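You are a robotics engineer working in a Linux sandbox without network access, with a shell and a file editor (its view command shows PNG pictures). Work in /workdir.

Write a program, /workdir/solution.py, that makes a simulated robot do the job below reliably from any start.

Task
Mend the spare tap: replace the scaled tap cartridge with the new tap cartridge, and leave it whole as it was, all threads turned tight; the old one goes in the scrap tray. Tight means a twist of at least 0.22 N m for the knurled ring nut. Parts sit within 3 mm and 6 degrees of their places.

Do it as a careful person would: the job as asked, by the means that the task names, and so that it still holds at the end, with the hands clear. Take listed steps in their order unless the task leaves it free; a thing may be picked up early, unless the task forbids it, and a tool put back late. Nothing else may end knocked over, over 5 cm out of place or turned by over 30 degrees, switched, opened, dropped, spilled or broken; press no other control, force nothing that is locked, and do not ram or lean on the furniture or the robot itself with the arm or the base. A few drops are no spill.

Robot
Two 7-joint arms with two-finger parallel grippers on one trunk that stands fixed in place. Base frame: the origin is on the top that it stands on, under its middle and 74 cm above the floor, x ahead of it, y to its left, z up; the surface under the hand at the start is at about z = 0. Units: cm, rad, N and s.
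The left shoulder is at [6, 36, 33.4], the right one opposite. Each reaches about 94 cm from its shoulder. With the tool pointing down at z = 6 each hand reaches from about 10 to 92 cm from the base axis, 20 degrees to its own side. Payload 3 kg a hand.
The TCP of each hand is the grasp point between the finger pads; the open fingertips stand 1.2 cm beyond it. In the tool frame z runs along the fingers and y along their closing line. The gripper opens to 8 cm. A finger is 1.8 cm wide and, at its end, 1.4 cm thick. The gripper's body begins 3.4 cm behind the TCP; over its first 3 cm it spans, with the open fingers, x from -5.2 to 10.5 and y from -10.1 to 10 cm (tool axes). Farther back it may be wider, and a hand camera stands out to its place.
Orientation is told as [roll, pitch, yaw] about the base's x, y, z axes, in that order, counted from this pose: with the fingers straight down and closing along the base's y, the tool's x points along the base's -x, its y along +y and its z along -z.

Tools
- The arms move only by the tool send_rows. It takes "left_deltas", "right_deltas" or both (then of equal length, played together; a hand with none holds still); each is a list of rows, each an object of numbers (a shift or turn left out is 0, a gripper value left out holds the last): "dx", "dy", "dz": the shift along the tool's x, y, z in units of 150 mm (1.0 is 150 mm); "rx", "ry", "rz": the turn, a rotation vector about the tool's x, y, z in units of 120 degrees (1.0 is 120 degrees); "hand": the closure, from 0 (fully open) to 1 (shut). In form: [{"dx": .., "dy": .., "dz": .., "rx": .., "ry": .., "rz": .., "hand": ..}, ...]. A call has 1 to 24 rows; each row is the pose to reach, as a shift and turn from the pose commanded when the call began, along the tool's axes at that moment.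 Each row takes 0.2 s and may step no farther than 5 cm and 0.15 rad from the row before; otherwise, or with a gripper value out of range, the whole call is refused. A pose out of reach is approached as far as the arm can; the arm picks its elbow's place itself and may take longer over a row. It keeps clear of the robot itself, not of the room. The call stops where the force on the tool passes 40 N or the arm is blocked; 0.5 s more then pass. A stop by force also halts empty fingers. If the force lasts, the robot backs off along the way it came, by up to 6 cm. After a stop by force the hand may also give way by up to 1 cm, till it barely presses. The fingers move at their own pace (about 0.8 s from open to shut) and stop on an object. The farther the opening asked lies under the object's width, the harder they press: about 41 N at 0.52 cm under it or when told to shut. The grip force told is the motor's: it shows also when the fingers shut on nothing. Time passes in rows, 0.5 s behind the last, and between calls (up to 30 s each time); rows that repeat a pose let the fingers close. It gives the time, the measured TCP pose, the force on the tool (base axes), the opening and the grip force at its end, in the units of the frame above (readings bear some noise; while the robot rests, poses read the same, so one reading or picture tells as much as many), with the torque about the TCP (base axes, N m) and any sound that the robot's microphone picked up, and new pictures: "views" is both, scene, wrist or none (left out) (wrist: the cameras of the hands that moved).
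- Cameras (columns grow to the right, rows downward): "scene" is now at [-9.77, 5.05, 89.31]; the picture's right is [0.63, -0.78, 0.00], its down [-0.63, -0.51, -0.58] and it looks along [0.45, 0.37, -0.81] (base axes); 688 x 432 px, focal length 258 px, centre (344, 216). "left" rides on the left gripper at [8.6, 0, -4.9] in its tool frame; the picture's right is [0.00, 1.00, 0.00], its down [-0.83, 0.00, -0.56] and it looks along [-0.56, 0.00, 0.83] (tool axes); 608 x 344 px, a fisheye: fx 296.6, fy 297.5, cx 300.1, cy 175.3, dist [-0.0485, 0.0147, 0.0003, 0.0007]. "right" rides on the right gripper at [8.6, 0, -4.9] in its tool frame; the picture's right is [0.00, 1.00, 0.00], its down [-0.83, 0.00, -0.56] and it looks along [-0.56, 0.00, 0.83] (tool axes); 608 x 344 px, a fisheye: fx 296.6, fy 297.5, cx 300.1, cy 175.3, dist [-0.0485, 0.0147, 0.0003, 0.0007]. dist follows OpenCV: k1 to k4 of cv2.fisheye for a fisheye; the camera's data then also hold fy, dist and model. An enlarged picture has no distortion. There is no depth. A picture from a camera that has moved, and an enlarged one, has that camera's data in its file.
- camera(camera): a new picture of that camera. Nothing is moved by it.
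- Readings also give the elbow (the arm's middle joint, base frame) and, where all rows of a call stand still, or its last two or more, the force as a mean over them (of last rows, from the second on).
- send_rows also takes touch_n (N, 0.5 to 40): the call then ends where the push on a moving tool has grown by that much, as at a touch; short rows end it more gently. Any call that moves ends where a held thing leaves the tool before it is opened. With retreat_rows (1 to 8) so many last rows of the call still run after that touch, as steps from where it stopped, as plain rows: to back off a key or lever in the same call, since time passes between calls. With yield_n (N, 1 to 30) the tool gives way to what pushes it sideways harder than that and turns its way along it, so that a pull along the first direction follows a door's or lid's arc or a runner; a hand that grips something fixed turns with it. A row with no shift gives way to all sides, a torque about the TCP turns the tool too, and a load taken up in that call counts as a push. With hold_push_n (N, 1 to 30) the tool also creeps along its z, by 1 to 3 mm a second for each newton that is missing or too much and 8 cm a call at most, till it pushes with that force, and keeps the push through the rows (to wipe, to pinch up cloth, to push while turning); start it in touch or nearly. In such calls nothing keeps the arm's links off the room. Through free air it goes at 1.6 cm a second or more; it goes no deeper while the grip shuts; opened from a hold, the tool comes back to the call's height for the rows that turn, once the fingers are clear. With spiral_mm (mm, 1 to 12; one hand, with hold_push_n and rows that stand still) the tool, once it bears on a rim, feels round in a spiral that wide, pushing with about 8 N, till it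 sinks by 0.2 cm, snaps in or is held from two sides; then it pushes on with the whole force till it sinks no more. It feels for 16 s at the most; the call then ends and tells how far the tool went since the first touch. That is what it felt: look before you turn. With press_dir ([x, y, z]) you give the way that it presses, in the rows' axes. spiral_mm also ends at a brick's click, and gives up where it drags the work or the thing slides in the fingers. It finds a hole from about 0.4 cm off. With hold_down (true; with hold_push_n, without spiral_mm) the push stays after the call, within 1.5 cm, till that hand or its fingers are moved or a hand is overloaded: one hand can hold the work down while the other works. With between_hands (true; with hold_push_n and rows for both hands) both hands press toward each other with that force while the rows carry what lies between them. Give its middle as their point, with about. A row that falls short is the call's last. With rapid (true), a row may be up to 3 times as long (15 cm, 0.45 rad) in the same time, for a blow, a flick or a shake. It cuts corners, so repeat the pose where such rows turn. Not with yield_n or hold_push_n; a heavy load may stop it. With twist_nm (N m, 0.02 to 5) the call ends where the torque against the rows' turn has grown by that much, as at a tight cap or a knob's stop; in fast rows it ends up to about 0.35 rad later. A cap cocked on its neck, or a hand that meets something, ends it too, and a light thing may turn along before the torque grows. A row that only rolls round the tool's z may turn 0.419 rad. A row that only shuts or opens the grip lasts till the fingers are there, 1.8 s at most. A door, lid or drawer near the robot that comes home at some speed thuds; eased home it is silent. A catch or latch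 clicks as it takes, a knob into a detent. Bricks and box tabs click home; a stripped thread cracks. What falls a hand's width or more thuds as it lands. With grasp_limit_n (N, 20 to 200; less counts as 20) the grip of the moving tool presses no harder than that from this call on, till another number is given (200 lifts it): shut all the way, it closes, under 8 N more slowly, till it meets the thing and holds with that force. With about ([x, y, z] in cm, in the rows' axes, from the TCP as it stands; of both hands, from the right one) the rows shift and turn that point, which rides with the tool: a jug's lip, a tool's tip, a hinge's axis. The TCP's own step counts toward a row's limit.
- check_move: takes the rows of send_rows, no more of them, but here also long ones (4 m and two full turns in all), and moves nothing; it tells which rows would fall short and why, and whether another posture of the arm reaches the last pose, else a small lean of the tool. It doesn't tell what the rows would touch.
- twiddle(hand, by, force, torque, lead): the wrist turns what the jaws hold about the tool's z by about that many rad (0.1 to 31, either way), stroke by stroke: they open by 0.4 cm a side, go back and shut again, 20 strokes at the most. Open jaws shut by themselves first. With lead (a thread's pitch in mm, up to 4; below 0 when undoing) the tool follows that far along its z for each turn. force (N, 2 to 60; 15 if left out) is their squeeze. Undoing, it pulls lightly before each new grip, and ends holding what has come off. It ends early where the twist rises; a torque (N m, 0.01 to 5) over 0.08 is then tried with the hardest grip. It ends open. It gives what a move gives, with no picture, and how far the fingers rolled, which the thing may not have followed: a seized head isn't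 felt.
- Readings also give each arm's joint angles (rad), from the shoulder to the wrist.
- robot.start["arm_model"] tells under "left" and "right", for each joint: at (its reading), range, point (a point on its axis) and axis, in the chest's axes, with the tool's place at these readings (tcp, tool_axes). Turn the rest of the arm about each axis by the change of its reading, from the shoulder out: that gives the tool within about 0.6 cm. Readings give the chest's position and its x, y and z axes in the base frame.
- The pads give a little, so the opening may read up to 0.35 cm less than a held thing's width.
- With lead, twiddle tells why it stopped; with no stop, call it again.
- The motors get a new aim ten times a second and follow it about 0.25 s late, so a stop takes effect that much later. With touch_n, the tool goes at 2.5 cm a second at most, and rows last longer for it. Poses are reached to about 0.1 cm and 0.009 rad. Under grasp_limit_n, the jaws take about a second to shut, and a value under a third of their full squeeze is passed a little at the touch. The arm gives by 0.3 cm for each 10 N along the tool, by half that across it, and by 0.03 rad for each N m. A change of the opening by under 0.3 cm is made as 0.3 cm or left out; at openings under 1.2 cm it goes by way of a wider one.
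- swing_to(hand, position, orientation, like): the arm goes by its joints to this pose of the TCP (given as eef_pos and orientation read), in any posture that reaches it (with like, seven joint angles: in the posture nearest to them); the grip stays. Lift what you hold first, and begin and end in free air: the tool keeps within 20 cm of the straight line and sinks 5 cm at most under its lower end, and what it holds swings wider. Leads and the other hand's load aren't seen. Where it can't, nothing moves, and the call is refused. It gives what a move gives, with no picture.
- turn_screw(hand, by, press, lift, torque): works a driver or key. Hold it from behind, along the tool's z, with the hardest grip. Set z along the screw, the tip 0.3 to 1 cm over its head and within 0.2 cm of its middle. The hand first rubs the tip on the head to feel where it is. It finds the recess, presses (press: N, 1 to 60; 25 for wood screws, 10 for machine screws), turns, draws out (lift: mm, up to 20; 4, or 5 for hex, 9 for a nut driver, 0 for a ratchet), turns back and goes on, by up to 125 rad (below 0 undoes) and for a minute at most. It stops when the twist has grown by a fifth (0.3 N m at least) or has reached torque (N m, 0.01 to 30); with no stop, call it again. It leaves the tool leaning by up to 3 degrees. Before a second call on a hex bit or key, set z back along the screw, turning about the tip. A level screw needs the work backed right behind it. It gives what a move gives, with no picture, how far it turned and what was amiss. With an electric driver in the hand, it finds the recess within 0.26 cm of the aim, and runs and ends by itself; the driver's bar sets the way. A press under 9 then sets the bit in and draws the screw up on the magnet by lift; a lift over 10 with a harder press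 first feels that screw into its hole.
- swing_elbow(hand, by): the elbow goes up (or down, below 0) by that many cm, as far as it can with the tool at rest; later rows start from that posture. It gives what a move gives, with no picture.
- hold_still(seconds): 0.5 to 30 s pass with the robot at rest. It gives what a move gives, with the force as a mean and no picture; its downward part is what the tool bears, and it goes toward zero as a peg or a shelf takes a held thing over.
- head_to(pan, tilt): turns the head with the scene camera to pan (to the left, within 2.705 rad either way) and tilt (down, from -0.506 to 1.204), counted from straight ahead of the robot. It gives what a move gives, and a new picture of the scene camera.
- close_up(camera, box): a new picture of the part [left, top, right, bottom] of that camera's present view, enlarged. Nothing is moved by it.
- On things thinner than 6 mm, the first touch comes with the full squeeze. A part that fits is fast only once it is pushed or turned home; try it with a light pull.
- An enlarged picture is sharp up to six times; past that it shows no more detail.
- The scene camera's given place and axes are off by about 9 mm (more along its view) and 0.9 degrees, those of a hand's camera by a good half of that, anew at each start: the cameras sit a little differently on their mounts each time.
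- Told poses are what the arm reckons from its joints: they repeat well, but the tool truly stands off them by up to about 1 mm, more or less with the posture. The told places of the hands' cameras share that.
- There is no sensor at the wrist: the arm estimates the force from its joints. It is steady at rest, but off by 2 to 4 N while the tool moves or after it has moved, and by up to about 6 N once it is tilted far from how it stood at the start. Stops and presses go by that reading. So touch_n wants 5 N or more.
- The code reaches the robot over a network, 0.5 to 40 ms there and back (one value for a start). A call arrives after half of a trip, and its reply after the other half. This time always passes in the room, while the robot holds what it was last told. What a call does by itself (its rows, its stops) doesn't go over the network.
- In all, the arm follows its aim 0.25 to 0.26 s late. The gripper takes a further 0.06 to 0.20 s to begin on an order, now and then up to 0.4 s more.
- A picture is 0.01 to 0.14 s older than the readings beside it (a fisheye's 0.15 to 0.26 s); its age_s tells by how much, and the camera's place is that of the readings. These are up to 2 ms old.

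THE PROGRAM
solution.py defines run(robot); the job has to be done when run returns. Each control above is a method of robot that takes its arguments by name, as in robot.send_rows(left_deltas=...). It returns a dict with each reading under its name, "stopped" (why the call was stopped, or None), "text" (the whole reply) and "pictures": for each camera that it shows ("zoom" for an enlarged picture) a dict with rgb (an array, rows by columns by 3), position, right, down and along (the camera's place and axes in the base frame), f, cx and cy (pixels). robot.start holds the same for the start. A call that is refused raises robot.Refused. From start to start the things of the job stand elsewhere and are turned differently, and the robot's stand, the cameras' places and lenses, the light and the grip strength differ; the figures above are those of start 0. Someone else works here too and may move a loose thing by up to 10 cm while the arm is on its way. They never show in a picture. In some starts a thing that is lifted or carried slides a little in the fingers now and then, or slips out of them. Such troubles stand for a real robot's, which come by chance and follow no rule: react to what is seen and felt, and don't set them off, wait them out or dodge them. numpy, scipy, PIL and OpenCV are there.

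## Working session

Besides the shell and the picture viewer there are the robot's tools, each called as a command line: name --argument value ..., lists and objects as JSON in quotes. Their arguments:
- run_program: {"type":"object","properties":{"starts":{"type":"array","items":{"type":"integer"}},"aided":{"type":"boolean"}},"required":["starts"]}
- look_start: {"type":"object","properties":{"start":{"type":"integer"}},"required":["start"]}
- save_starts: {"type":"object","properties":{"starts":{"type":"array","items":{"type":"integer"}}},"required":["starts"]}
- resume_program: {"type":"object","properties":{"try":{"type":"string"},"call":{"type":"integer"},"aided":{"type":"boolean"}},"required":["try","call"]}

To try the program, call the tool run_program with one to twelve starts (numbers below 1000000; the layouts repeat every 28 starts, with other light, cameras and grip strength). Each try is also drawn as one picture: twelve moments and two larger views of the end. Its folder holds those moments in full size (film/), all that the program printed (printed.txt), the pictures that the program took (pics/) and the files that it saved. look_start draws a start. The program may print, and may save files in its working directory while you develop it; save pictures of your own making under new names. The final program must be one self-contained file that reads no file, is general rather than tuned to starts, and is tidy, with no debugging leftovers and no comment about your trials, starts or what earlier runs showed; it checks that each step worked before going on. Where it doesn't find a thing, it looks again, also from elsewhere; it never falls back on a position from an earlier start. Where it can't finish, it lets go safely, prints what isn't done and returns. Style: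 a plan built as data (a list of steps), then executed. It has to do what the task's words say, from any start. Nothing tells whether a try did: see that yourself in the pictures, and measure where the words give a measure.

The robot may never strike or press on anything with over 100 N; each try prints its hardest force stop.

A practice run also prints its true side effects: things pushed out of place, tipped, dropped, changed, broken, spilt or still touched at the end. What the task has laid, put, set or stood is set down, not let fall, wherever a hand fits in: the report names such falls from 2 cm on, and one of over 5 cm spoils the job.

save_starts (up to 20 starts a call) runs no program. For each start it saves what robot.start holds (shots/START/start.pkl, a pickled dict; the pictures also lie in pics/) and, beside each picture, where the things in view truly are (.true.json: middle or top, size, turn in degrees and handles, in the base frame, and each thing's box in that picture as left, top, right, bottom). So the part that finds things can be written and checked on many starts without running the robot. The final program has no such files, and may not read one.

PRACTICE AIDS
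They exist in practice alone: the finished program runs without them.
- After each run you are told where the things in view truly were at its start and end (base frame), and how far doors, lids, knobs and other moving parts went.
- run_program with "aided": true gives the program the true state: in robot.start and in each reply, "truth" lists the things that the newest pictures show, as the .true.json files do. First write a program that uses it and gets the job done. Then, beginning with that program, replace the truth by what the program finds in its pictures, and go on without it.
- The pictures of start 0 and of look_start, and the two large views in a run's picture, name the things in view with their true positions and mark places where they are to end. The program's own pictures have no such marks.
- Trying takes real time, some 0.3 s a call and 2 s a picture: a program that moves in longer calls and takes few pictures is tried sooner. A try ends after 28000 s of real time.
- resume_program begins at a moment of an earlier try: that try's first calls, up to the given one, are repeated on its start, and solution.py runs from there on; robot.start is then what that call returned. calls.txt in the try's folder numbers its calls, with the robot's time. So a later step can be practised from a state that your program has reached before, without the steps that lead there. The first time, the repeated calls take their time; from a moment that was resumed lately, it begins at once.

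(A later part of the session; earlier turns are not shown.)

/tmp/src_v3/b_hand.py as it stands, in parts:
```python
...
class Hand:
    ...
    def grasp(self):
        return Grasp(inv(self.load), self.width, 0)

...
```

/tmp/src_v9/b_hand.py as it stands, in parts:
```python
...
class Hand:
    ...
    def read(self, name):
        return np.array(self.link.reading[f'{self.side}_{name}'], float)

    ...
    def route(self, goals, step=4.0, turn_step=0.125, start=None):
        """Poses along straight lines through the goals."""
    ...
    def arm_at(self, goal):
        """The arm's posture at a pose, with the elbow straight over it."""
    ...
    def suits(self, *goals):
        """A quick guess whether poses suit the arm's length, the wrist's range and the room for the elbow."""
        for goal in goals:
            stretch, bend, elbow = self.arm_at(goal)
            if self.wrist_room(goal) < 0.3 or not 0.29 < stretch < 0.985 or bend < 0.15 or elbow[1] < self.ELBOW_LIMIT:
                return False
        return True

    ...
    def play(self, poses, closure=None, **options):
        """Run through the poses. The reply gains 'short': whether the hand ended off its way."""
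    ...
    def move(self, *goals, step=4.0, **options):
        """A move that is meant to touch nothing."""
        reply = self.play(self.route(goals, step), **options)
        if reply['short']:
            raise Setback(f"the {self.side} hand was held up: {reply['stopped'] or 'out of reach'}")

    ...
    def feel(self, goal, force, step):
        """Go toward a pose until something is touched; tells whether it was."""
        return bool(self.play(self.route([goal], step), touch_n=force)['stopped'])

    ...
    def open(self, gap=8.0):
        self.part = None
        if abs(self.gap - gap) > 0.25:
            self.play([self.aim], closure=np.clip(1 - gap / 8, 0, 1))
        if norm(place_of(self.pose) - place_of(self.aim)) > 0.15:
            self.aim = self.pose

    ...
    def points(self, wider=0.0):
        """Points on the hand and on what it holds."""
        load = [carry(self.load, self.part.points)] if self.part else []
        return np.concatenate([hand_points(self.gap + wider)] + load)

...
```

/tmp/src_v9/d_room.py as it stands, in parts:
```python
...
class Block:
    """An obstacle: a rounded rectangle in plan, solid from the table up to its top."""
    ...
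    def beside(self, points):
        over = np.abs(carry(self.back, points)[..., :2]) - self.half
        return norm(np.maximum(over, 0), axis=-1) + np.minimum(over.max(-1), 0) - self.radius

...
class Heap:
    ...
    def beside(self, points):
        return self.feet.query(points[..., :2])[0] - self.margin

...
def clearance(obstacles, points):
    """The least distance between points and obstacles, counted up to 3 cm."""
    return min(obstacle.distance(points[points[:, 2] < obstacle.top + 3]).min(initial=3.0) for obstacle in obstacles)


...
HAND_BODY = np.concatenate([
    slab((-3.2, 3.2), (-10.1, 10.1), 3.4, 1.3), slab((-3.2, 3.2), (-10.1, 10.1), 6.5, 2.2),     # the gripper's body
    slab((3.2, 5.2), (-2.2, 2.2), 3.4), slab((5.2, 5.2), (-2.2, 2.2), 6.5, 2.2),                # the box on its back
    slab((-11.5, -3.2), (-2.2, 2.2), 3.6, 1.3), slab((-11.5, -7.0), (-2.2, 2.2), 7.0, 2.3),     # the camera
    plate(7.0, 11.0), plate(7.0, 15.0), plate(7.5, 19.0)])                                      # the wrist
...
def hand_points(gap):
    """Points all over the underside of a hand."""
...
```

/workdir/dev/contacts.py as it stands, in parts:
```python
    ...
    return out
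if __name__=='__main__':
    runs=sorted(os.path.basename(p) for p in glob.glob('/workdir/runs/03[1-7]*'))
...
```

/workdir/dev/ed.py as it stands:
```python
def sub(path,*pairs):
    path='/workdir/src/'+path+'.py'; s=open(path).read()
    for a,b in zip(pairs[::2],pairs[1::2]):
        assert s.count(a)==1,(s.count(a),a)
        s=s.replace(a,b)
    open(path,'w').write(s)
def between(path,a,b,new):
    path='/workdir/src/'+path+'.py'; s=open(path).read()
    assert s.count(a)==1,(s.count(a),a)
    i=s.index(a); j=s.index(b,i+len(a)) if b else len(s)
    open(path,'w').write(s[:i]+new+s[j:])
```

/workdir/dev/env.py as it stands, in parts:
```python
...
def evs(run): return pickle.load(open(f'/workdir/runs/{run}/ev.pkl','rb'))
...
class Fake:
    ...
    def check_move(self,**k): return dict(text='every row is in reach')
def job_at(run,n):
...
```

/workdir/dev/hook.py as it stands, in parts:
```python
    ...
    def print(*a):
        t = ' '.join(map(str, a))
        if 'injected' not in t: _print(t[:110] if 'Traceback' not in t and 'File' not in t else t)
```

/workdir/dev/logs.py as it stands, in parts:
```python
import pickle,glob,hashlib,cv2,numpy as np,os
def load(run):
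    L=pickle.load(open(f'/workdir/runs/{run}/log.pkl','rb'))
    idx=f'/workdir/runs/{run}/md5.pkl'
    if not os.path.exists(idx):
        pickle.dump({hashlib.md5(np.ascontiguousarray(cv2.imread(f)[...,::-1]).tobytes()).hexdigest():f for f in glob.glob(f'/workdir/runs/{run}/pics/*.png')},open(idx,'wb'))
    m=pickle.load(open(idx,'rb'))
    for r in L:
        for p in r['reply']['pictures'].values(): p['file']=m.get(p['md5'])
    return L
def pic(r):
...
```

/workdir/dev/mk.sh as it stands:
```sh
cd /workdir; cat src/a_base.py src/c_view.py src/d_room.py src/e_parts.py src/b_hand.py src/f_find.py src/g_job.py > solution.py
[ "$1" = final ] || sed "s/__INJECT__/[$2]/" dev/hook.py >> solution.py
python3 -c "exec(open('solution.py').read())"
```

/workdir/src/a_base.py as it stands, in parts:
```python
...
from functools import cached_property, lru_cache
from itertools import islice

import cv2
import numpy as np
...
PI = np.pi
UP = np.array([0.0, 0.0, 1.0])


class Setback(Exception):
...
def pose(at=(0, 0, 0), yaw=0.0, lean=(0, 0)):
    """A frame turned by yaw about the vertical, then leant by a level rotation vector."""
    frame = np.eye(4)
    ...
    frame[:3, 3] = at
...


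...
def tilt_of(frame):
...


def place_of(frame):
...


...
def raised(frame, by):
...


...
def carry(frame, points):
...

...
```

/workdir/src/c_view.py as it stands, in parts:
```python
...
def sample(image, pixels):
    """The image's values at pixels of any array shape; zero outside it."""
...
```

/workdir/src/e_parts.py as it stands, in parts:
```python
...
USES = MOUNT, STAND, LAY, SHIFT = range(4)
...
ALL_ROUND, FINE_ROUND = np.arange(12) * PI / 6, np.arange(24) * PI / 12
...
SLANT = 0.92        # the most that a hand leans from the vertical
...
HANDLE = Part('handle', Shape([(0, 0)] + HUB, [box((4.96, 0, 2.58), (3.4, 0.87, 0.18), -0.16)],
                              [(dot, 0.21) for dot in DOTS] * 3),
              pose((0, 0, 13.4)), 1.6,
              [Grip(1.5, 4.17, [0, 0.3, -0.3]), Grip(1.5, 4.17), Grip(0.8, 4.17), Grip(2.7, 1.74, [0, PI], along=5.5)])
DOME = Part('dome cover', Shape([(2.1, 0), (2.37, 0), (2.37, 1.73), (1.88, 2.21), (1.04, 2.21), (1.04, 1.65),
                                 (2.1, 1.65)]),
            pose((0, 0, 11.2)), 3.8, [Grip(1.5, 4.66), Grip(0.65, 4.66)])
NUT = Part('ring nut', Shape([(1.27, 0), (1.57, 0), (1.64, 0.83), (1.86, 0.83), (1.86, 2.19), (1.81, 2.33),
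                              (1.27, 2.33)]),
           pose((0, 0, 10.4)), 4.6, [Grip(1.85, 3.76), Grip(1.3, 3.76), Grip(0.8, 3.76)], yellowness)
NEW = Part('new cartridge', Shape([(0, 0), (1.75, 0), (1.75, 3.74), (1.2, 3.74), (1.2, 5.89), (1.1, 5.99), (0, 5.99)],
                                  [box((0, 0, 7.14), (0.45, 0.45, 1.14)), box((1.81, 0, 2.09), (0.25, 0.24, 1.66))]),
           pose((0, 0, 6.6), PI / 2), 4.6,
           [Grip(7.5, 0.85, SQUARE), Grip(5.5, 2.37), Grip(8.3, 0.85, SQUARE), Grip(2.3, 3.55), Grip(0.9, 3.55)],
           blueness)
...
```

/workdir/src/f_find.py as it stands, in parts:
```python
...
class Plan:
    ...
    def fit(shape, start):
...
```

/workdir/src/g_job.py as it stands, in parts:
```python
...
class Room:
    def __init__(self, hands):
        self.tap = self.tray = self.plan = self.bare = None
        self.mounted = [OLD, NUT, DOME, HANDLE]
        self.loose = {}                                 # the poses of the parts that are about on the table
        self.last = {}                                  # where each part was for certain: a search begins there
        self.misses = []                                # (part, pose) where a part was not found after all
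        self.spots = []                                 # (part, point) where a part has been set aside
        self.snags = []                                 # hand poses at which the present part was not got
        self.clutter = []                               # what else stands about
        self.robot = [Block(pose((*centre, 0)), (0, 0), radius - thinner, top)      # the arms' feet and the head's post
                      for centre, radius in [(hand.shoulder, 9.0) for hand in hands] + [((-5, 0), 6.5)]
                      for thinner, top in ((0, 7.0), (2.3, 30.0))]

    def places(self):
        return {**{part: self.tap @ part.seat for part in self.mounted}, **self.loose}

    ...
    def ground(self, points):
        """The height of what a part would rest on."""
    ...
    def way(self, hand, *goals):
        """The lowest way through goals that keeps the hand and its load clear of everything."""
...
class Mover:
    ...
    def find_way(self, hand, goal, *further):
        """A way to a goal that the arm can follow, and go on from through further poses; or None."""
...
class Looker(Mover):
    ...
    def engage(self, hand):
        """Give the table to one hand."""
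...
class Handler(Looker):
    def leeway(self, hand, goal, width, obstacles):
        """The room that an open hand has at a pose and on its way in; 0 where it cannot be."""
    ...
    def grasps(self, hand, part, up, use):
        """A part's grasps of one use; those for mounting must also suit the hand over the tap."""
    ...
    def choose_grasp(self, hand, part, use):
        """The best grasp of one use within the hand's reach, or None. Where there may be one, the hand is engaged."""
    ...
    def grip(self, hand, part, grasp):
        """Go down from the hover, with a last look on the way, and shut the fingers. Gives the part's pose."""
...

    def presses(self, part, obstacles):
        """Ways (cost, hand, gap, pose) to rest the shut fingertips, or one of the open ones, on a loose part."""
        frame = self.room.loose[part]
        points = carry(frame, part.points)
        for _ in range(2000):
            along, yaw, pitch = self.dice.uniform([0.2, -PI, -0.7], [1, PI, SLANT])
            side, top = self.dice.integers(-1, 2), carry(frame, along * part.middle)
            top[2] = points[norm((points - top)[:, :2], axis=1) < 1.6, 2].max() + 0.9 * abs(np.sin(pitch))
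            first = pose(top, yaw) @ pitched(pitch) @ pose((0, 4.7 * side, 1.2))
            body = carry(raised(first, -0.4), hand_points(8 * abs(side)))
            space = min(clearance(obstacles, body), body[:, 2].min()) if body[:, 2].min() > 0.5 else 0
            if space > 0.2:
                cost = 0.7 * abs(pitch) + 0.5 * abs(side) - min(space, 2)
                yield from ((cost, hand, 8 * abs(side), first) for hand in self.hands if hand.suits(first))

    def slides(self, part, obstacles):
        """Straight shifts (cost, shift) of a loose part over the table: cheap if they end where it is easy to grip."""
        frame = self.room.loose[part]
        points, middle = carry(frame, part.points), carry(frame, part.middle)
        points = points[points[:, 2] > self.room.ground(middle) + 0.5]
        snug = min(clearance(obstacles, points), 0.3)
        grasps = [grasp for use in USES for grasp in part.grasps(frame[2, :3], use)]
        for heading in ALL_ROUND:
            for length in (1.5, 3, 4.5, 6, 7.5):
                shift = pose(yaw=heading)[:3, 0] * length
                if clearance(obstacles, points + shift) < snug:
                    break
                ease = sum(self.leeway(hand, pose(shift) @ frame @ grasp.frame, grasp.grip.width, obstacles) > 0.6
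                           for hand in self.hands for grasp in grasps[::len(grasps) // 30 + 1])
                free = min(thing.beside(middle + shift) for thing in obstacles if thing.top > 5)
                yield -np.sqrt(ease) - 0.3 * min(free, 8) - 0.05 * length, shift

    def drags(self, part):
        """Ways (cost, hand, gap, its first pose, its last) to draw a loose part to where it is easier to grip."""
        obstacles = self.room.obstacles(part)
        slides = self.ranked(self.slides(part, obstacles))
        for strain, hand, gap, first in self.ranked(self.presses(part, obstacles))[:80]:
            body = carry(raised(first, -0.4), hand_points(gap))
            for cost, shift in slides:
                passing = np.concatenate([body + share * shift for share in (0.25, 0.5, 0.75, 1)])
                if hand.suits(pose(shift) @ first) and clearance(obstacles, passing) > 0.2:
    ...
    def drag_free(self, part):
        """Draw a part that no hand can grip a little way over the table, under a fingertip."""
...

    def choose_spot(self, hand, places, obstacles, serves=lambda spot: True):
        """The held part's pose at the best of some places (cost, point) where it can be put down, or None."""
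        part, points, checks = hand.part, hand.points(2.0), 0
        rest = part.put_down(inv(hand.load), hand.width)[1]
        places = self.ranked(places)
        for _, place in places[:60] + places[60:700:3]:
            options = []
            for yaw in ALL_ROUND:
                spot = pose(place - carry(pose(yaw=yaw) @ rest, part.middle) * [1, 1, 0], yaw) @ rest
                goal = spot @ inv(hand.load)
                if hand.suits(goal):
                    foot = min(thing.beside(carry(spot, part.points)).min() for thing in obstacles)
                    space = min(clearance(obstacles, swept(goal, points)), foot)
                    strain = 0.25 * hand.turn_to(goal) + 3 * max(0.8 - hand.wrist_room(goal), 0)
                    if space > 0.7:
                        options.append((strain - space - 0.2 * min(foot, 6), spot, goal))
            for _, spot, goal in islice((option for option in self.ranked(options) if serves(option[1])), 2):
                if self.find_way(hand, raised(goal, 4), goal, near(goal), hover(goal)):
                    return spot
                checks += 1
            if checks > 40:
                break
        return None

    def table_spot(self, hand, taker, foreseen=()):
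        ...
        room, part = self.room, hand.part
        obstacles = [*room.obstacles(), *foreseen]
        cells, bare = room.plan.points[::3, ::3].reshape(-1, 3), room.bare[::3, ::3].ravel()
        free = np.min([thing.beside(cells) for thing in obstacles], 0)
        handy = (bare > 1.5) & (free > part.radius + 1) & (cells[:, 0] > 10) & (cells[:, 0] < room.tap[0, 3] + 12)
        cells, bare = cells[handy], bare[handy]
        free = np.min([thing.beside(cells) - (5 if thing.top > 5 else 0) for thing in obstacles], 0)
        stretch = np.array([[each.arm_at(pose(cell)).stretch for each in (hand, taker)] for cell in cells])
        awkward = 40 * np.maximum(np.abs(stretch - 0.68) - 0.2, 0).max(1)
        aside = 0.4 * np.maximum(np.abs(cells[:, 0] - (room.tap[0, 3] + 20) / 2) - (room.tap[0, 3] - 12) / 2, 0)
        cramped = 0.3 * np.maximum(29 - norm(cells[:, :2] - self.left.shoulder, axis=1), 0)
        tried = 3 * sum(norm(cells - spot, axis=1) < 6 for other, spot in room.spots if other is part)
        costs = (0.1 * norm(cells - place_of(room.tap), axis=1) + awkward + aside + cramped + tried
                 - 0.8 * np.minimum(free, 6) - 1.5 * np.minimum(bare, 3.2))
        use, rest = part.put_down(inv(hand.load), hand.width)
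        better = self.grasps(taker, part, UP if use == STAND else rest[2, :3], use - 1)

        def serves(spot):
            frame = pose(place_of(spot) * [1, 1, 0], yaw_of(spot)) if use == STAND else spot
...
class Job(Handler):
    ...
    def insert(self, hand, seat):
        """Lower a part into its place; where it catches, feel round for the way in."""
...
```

View /workdir/pics/spots1.png

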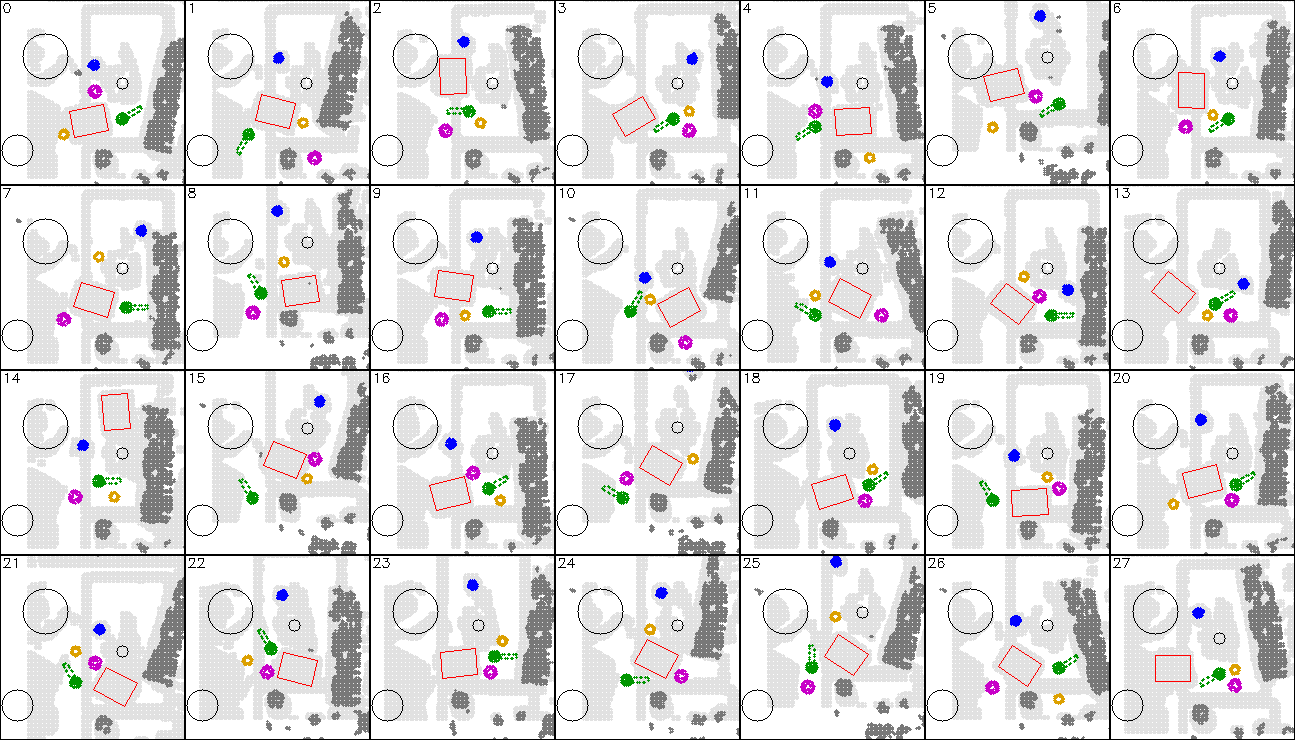

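```bash
cd /workdir; cat > /tmp/t.py <<'E'
exec(open('/workdir/dev/env.py').read())
run='036_start91'; ev=evs(run); e=next(e for e in ev if e['name'].startswith('table_spot')); job=job_at(run,e['n0']); room=job.room; hand=job.right
obstacles=[*room.obstacles(),Block(room.tray,(0,0),3.0,8.8)]
print(place_of(room.tap),place_of(room.tray))
for c in [(16,-8),(16,-2),(16,4),(13,6),(20,0),(26,30),(37,11),(36,0)]:
    c=np.array([*c,0.]); fr=[(round(float(t.beside(c))-(5 if t.top>5 else 0),1),i) for i,t in enumerate(obstacles)]
    print(c,min(fr),round(hand.arm_at(pose(c)).stretch,2),sample(room.bare,((c-room.plan.points[0,0])[1::-1]/room.plan.cell)[None]),round(0.1*norm(c-place_of(room.tap)),1))
print([ (i,round(t.top,1)) for i,t in enumerate(obstacles)])
E
python /tmp/t.py
```

```text
[35.53 25.53  0.  ] [24.78 13.65  0.  ]
[16. -8.  0.] (4.9, 10) 0.34 [5.03] 3.9
[16. -2.  0.] (4.3, 10) 0.41 [5.03] 3.4
[16.  4.  0.] (5.0, 19) 0.48 [5.04] 2.9
[13.  6.  0.] (5.9, 15) 0.5 [3.19] 3.0
[20.  0.  0.] (0.8, 10) 0.45 [1.12] 3.0
[26. 30.  0.] (2.9, 13) 0.85 [3.96] 1.1
[37. 11.  0.] (4.5, 19) 0.68 [5.27] 1.5
[36.  0.  0.] (-0.3, 10) 0.56 [0.53] 2.6
[(0, 2.1), (1, 0.9), (2, 11.2), (3, np.float64(9.8)), (4, 7.0), (5, 30.0), (6, 7.0), (7, 30.0), (8, 7.0), (9, 30.0), (10, np.float64(17.0)), (11, np.float64(15.0)), (12, np.float64(12.8)), (13, np.float64(13.5)), (14, np.float64(8.2)), (15, 2.3), (16, 2.3), (17, 2.3), (18, 2.3), (19, 8.8)]
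```

```bash
cd /workdir; python - <<'E'
import sys; sys.path.insert(0,'dev')
from ed import *
sub('g_job',"np.abs(stretch - 0.68) - 0.2, 0)","np.abs(stretch - 0.64) - 0.24, 0)")
E
python dev/t_spots.py pics/spots1.png
```

```text
(no output)
```

View /workdir/pics/spots1.png

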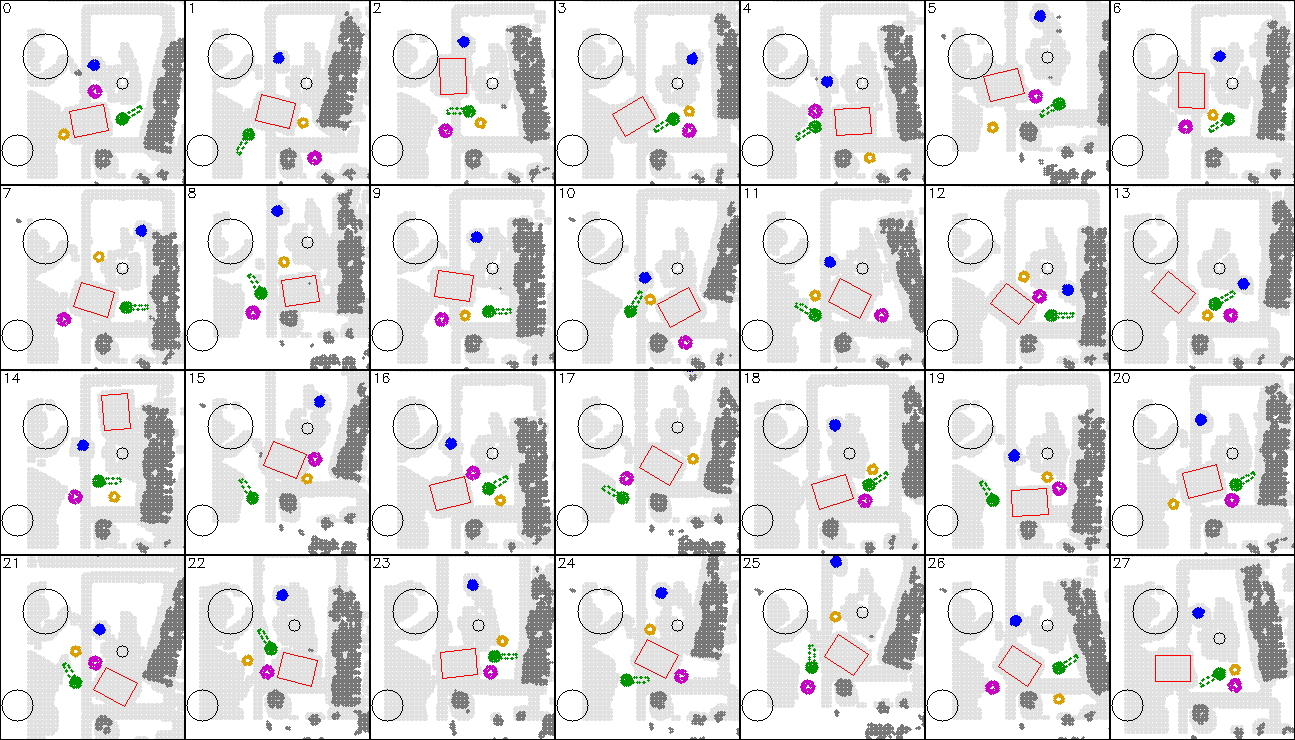

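```bash
cd /workdir; cat >> /tmp/t.py <<'E'
for c in [(16,-8),(16,-2),(16,4),(13,6),(20,0)]:
    print(c,[np.round(hand.arm_at(pose((*c,z)))[:2],2) for z in(2,6,10,20)],[hand.suits(pose((*c,2),y)) for y in ALL_ROUND], [round(clearance(obstacles,carry(pose((*c,1.85),y),hand_points(5.76))),1) for y in ALL_ROUND])
E
python /tmp/t.py | tail -5
```

```text
(16, -8) [array([ 0.33, -0.08]), array([0.31, 0.08]), array([0.29, 0.26]), array([0.31, 0.72])] [False, False, False, False, False, False, False, False, False, False, False, False] [np.float64(3.0), np.float64(3.0), np.float64(3.0), np.float64(0.2), np.float64(0.2), np.float64(2.1), np.float64(0.7), np.float64(0.3), np.float64(2.9), np.float64(0.2), np.float64(0.2), np.float64(2.1)]
(16, -2) [array([0.4 , 0.03]), array([0.38, 0.16]), array([0.37, 0.3 ]), array([0.38, 0.67])] [False, False, False, False, False, False, False, False, False, False, False, False] [np.float64(3.0), np.float64(3.0), np.float64(0.1), np.float64(0.0), np.float64(0.5), np.float64(0.6), np.float64(0.2), np.float64(1.4), np.float64(0.1), np.float64(0.0), np.float64(0.5), np.float64(3.0)]
(16, 4) [array([0.47, 0.14]), array([0.46, 0.24]), array([0.45, 0.36]), array([0.46, 0.67])] [False, False, False, False, False, False, False, False, False, False, False, False] [np.float64(1.4), np.float64(1.5), np.float64(1.1), np.float64(1.0), np.float64(-0.5), np.float64(-0.3), np.float64(1.4), np.float64(-1.0), np.float64(-1.6), np.float64(1.0), np.float64(-0.5), np.float64(-0.3)]
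(13, 6) [array([0.49, 0.16]), array([0.48, 0.26]), array([0.47, 0.38]), array([0.48, 0.67])] [True, True, True, True, True, True, True, True, True, True, False, False] [np.float64(1.0), np.float64(0.8), np.float64(3.0), np.float64(1.8), np.float64(0.9), np.float64(0.9), np.float64(2.5), np.float64(-0.4), np.float64(1.3), np.float64(1.8), np.float64(0.9), np.float64(0.9)]
(20, 0) [array([0.44, 0.09]), array([0.42, 0.21]), array([0.42, 0.33]), array([0.43, 0.67])] [False, False, False, False, False, False, False, False, False, False, False, False] [np.float64(0.6), np.float64(0.0), np.float64(0.0), np.float64(0.0), np.float64(0.2), np.float64(-0.0), np.float64(-0.1), np.float64(0.0), np.float64(-0.2), np.float64(0.0), np.float64(0.2), np.float64(0.7)]
```

```bash
cd /workdir; python - <<'E'
import sys; sys.path.insert(0,'dev')
from ed import *
sub('g_job',"np.abs(stretch - 0.64) - 0.24, 0)","np.abs(stretch - 0.68) - 0.2, 0)","0.3 * np.maximum(29 - norm","0.25 * np.maximum(28 - norm")
E
cat > dev/t_drag.py <<'E'
"""Drag planning against a stand-in for check_move."""
exec(open('/workdir/dev/env.py').read())
import glob,os,multiprocessing as mp,time
cv2.setNumThreads(1)
runs={}
for p in sorted(glob.glob('/workdir/runs/03[5-6]*')): runs[int(p.split('start')[1])%28]=os.path.basename(p)
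def free(hand,*goals):
    hand.checks+=1
    for g in hand.route(goals,2.0,0.3)[-14:]:
        p=carry(g,HAND_BODY); p=p[p[:,2]<36]
        if len(p) and (norm(p[:,:2]-(6,36),axis=1).min()<9.6 or norm(p[:,:2]-(-5,0),axis=1).min()<8): return False
    return True
def graspable(job,part):
    return next(((h.side[0],u) for u in USES for h in job.hands if job.choose_grasp(h,part,u)),None)
def case(seed):
    rng=np.random.default_rng(seed); run=runs[sorted(runs)[seed%len(runs)]]; ev=evs(run)
    part=[NEW,NUT,NEW,HANDLE,NEW,DOME][seed%6]
    e=next(e for e in ev if e['name']=='mount:'+part.name); job=job_at(run,e['n0']); room=job.room; job.engage=lambda h:None
    for h in job.hands:
        h.checks=0; h.part=None; h.reaches=(lambda *g,h=h:free(h,*g))
    job.left.aim=job.left.pose; room.loose.pop(part,None); obstacles=room.obstacles(part)
    for _ in range(400):
        at=place_of(room.tap)+[*rng.uniform((-22,-12),(10,18)),0]; rest=part.rests[1] if part is NEW else part.rests[0]
        f=pose(at,rng.uniform(-PI,PI))@rest; pts=carry(f,part.points)
        if room.ground(pts).max()>0 or clearance(obstacles,pts[pts[:,2]>0.5])<0.1: continue
        room.loose[part]=f
        if not any(job.leeway(h,f@g.frame,g.grip.width,obstacles)>0.2 for h in job.hands for u in USES[::2] for g in part.grasps(f[2,:3],u)[::7]) and not graspable(job,part): break
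    else: return None
    path=[carry(f,part.middle)[:2].round().tolist()]; got=None; t=time.time()
    for k in range(8):
        job.setbacks=1+k//2; plan={}
        def travel(h,goal): plan['h']=h
        job.travel=travel
        class Done(Exception): pass
        def fw(h,*goals):
            w=Job.find_way(job,h,*goals)
            if w: plan['shift']=place_of(goals[2])-place_of(goals[1]); raise Done
        job.find_way=fw
        try: job.drag_free(part)
        except Done: pass
        del job.find_way
        if 'shift' in plan:
            f=room.loose[part]; m=carry(f,part.middle)*[1,1,0]
            g=pose(m+plan['shift']*rng.uniform(0.6,1),rng.normal(0,0.25))@pose(-m)@f; pts=carry(g,part.points)
            if clearance(obstacles,pts[pts[:,2]>0.5])<-0.1: g=pose(plan['shift']*0.6)@f
            room.loose[part]=g; path.append(carry(g,part.middle)[:2].round().tolist())
            got=graspable(job,part)
            if got: break
        else: path.append('-')
    return seed,part.name[:6],place_of(room.tap)[:2].round().tolist(),got,k+1,round(time.time()-t),path
if __name__=='__main__':
    with mp.Pool(2) as p: out=[o for o in p.map(case,range(int(sys.argv[1]),int(sys.argv[2])),1) if o]
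    for o in out:
        if o[4]>1: print(*o[:6],str(o[6]).replace('.0','').replace(' ',''))
    print(len(out),'cases; failed',sum(o[3] is None for o in out),'mean drags',np.mean([o[4] for o in out]))
E
time timeout 3000 python dev/t_drag.py 0 48
```

```text
3 handle [36.0, 35.0] None 8 85 [[17,35],'-','-','-','-','-','-','-','-']
4 new ca [36.0, 25.0] ('l', 1) 5 33 [[25,42],[24,42],[24,36],[26,34],[26,37],[26,38]]
6 new ca [36.0, 35.0] None 8 30 [[42,25],[42,26],[42,25],[42,22],[42,19],[42,20],[42,17],[42,18],[42,24]]
10 new ca [36.0, 25.0] ('r', 2) 2 8 [[44,20],[44,19],[44,16]]
11 dome c [30.0, 26.0] ('r', 1) 3 18 [[20,31],[20,27],'-',[20,26]]
13 ring n [35.0, 35.0] ('r', 0) 2 8 [[45,32],[44,33],[42,29]]
16 new ca [35.0, 26.0] None 8 32 [[45,33],[45,35],[45,36],[45,35],[45,36],[45,34],[45,37],[45,36],[45,37]]
18 new ca [31.0, 30.0] ('l', 2) 4 14 [[21,40],[21,42],[21,48],[19,52],[16,57]]
19 ring n [31.0, 30.0] None 8 23 [[22,37],'-','-','-','-','-','-','-','-']
20 new ca [35.0, 31.0] ('l', 2) 2 9 [[28,38],[28,42],[28,47]]
23 dome c [30.0, 26.0] ('r', 1) 3 20 [[21,30],[20,29],[21,29],[19,25]]
24 new ca [36.0, 25.0] ('r', 1) 2 7 [[44,14],[44,9],[40,7]]
26 new ca [35.0, 26.0] ('l', 2) 8 38 [[44,18],[43,19],[42,18],[42,12],[42,15],[42,9],[42,6],[44,4],[43,4]]
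29 dome c [36.0, 25.0] ('r', 1) 2 29 [[15,29],'-',[19,29]]
32 new ca [36.0, 26.0] ('l', 1) 5 19 [[44,34],[44,35],[44,32],[44,37],[44,38],[44,43]]
35 dome c [30.0, 26.0] ('l', 1) 6 28 [[24,39],[24,38],'-','-','-',[24,41],[22,44]]
37 ring n [35.0, 35.0] None 8 18 [[32,46],'-','-','-','-','-','-','-','-']
40 new ca [35.0, 26.0] ('l', 2) 5 28 [[22,32],[22,30],[22,33],[22,35],[25,40],[22,41]]
44 new ca [35.0, 31.0] ('l', 1) 4 13 [[19,29],[20,31],[20,30],[20,34],[20,39]]
46 new ca [35.0, 31.0] ('l', 1) 2 8 [[15,26],[19,29],[22,30]]
47 dome c [30.0, 26.0] None 8 27 [[26,38],'-','-','-','-','-','-','-','-']
43 cases; failed 6 mean drags 2.9069767441860463
real	6m28.322s
user	12m25.945s
sys	0m0.213s
```

```bash
cd /workdir; python - <<'E'
import sys; sys.path.insert(0,'dev')
from ed import *
between('g_job',"        self.robot = [Block(","    def places(self)",'''        feet = [(pose((*hand.shoulder, 0)), 9.0) for hand in hands] + [(pose((-5, 0, 0)), 6.5)]     # arms, head's post
        self.robot = [Block(foot, (0, 0), radius - thinner, top) for foot, radius in feet
                      for thinner, top in ((0, 7.0), (2.3, 30.0))]
        self.girth = [Block(foot, (0, 0), radius + 1, 34.0) for foot, radius in feet]   # where arms often refuse to go

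''')
between('g_job',"    def presses(self","    def choose_spot(",'''    def presses(self, part, obstacles):
        """Ways (cost, hand, gap, pose) to rest the shut fingertips, or one of the open ones, on a loose part."""
        frame = self.room.loose[part]
        points = carry(frame, part.points)
        for _ in range(4000):
            along, yaw, pitch, roll = self.dice.uniform([0.2, -PI, -0.7, -0.1], [1, PI, SLANT, 0.5])
            side, top = self.dice.integers(-1, 2), carry(frame, along * part.middle)
            top[2] = points[norm((points - top)[:, :2], axis=1) < 1.6, 2].max() + 0.9 * abs(np.sin(pitch))
            first = pose(top, yaw) @ pose(lean=(side * roll, pitch)) @ pose((0, 4.7 * side, 1.2))
            hands = [hand for hand in self.hands if hand.suits(first)]
            body = carry(raised(first, -0.4), hand_points(8 * abs(side)))
            space = min(clearance(obstacles, body), body[:, 2].min()) if hands and body[:, 2].min() > 0.5 else 0
            if space > 0.2:
                cost = 0.7 * tilt_of(first) + 0.5 * abs(side) - min(space, 2, 1 + clearance(self.room.girth, body))
                yield from ((cost, hand, 8 * abs(side), first) for hand in hands)

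    def slides(self, part, obstacles):
        """Straight shifts (cost, shift) of a loose part over the table: cheap if they end where it is easy to grip."""
        frame, roomy = self.room.loose[part], obstacles + self.room.girth
        points, middle = carry(frame, part.points), carry(frame, part.middle)
        points = points[points[:, 2] > self.room.ground(middle) + 0.5]
        snug = min(clearance(obstacles, points), 0.3)
        grasps = [(frame @ grasp.frame, grasp.grip.width) for use in USES for grasp in part.grasps(frame[2, :3], use)]
        grasps = [(goal, width) for goal, width in grasps if carry(goal, hand_points(width + 1.6))[:, 2].min() > 0.2]
        for heading in ALL_ROUND:
            for length in (1.5, 3, 4.5, 6, 7.5):
                shift = pose(yaw=heading)[:3, 0] * length
                if clearance(obstacles, points + shift) < snug:
                    break
                ease = sum(self.leeway(hand, pose(shift) @ goal, width, roomy) > 0.4
                           for hand in self.hands for goal, width in grasps[::len(grasps) // 20 + 1])
                free = min(thing.beside(middle + shift) for thing in roomy if thing.top > 5)
                yield -np.sqrt(ease) - 0.3 * min(free, 12) - 0.2 * length, shift

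    def drags(self, part):
        """Ways (cost, hand, gap, its first pose, its last) to draw a loose part to where it is easier to grip."""
        obstacles = self.room.obstacles(part)
        slides = sorted(self.slides(part, obstacles), key=cost_of)
        for strain, hand, gap, first in sorted(self.presses(part, obstacles), key=cost_of)[:100]:
            body = carry(raised(first, -0.4), hand_points(gap))
            spare = min(clearance(self.room.girth, body), 0)
            for cost, shift in slides:
                passing = np.concatenate([body + share * shift for share in (0.25, 0.5, 0.75, 1)])
                if (hand.suits(pose(shift) @ first) and clearance(self.room.girth, passing) > spare - 0.1
                        and clearance(obstacles, passing) > 0.2):
                    yield 0.5 * strain + cost, hand, gap, first, pose(shift) @ first
                    break

    def drag_free(self, part):
        """Draw a part that no hand can grip a little way over the table, under a fingertip."""
        room, ways = self.room, sorted(self.drags(part), key=cost_of)[:50]
        for _, hand, gap, first, last in sorted(ways, key=lambda way: way[1] is not ways[0][1]):
            self.engage(hand)
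            if self.find_way(hand, raised(first, 6), first, last, raised(last, 8)):
                self.travel(hand, raised(first, 6))
                hand.open(gap)
                room.last[part] = place_of(room.loose.pop(part))
                push = {'hold_push_n': 6} if hand.feel(raised(first, -0.8), 6, 0.3) else {'touch_n': 10}
                hand.play(hand.route([last @ inv(first) @ hand.aim], 0.4), **push)
                hand.move(raised(hand.aim, 8), step=2.0)
                hand.open()
                return

''')
sub('a_base',"from itertools import islice\n","from itertools import islice\nfrom operator import itemgetter\n","UP = np.array([0.0, 0.0, 1.0])\n","UP = np.array([0.0, 0.0, 1.0])\ncost_of = score_of = itemgetter(0)      # options and fits are tuples that begin with one or the other\n")
E
grep -n "key=lambda" src/*.py | cut -c1-170; time timeout 3000 python dev/t_drag.py 0 48
```

```text
src/b_hand.py:125:            turn = min((least, least - whole, least + whole), key=lambda other: norm(other - turn))
src/f_find.py:20:        top = sorted(map(tuple, top), key=lambda cell: -values[cell])[:count]
src/f_find.py:38:    best = max(pairs, key=lambda pair: pair[0], default=(0,))
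src/f_find.py:124:            best = max(best, (score, pose(point * [1, 1, 0], yaw)), key=lambda pair: pair[0])
src/f_find.py:172:    score, frame = max((each for each in fits if not part.sunk(each[1])), key=lambda each: each[0], default=(0, guess))
src/f_find.py:188:    return [frame for _, frame in sorted(guesses, key=lambda guess: -guess[0])]
src/f_find.py:193:    return max([(SEEN, None), *fits], key=lambda fit: fit[0])[1]
src/g_job.py:127:        return sorted(options, key=lambda option: option[0] + self.dice.normal(0, 0.25 * min(self.setbacks, 5)))
src/g_job.py:204:                                     key=lambda fit: fit[0], default=(0, room.tap))
src/g_job.py:584:        for _, hand, gap, first, last in sorted(ways, key=lambda way: way[1] is not ways[0][1]):
src/g_job.py:823:        for hand in sorted(self.hands, key=lambda each: each.part is not None):
2 new ca [35.0, 26.0] ('l', 1) 2 13 [[24,41],[24,48],[22,51]]
3 handle [36.0, 35.0] ('l', 1) 7 92 [[17,35],'-','-',[18,36],'-','-',[18,43],[20,48]]
4 new ca [36.0, 25.0] ('l', 2) 2 10 [[25,42],[25,48],[29,53]]
6 new ca [36.0, 35.0] ('r', 2) 3 18 [[42,25],[42,18],[42,23],[42,28]]
11 dome c [30.0, 26.0] ('l', 1) 4 48 [[20,31],[20,37],[21,37],[21,39],[21,45]]
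16 new ca [35.0, 26.0] ('l', 2) 3 18 [[45,33],[45,37],[41,43],[38,49]]
18 new ca [31.0, 30.0] ('l', 2) 2 9 [[21,40],[21,45],[21,51]]
19 ring n [31.0, 30.0] ('l', 1) 5 29 [[22,37],[22,38],[22,39],'-','-',[22,47]]
20 new ca [35.0, 31.0] ('l', 2) 3 13 [[28,38],[28,42],[25,46],[25,53]]
24 new ca [36.0, 25.0] ('r', 1) 2 13 [[44,14],[44,8],[39,5]]
26 new ca [35.0, 26.0] ('l', 2) 3 26 [[44,18],[44,13],[44,8],[44,2]]
32 new ca [36.0, 26.0] ('l', 2) 2 11 [[44,34],[44,40],[44,46]]
40 new ca [35.0, 26.0] ('r', 2) 2 16 [[22,32],[19,27],[20,27]]
44 new ca [35.0, 31.0] ('l', 1) 3 14 [[19,29],[20,31],[20,36],[20,43]]
47 dome c [30.0, 26.0] None 8 49 [[26,38],'-','-','-','-','-','-','-','-']
44 cases; failed 1 mean drags 1.8181818181818181
real	6m23.605s
user	11m58.188s
sys	0m0.292s
```

```bash
cd /workdir; python - <<'E'
import sys,re; sys.path.insert(0,'dev')
from ed import *
sub('f_find',"best = max(pairs, key=lambda pair: pair[0], default=(0,))","best = max(pairs, key=score_of, default=(0,))","yaw)), key=lambda pair: pair[0])","yaw)), key=score_of)",
"key=lambda each: each[0], default","key=score_of, default","key=lambda guess: -guess[0])","key=score_of, reverse=True)","key=lambda fit: fit[0])[1]","key=score_of)[1]")
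sub('g_job',"key=lambda fit: fit[0], default","key=score_of, default")
E
sh dev/mk.sh final; python dev/lint.py; sh dev/mk.sh; cp -r src /tmp/src_v10
```

```text
unused __post_init__
shadow pose_from_dots {'across'}
1943 lines
```

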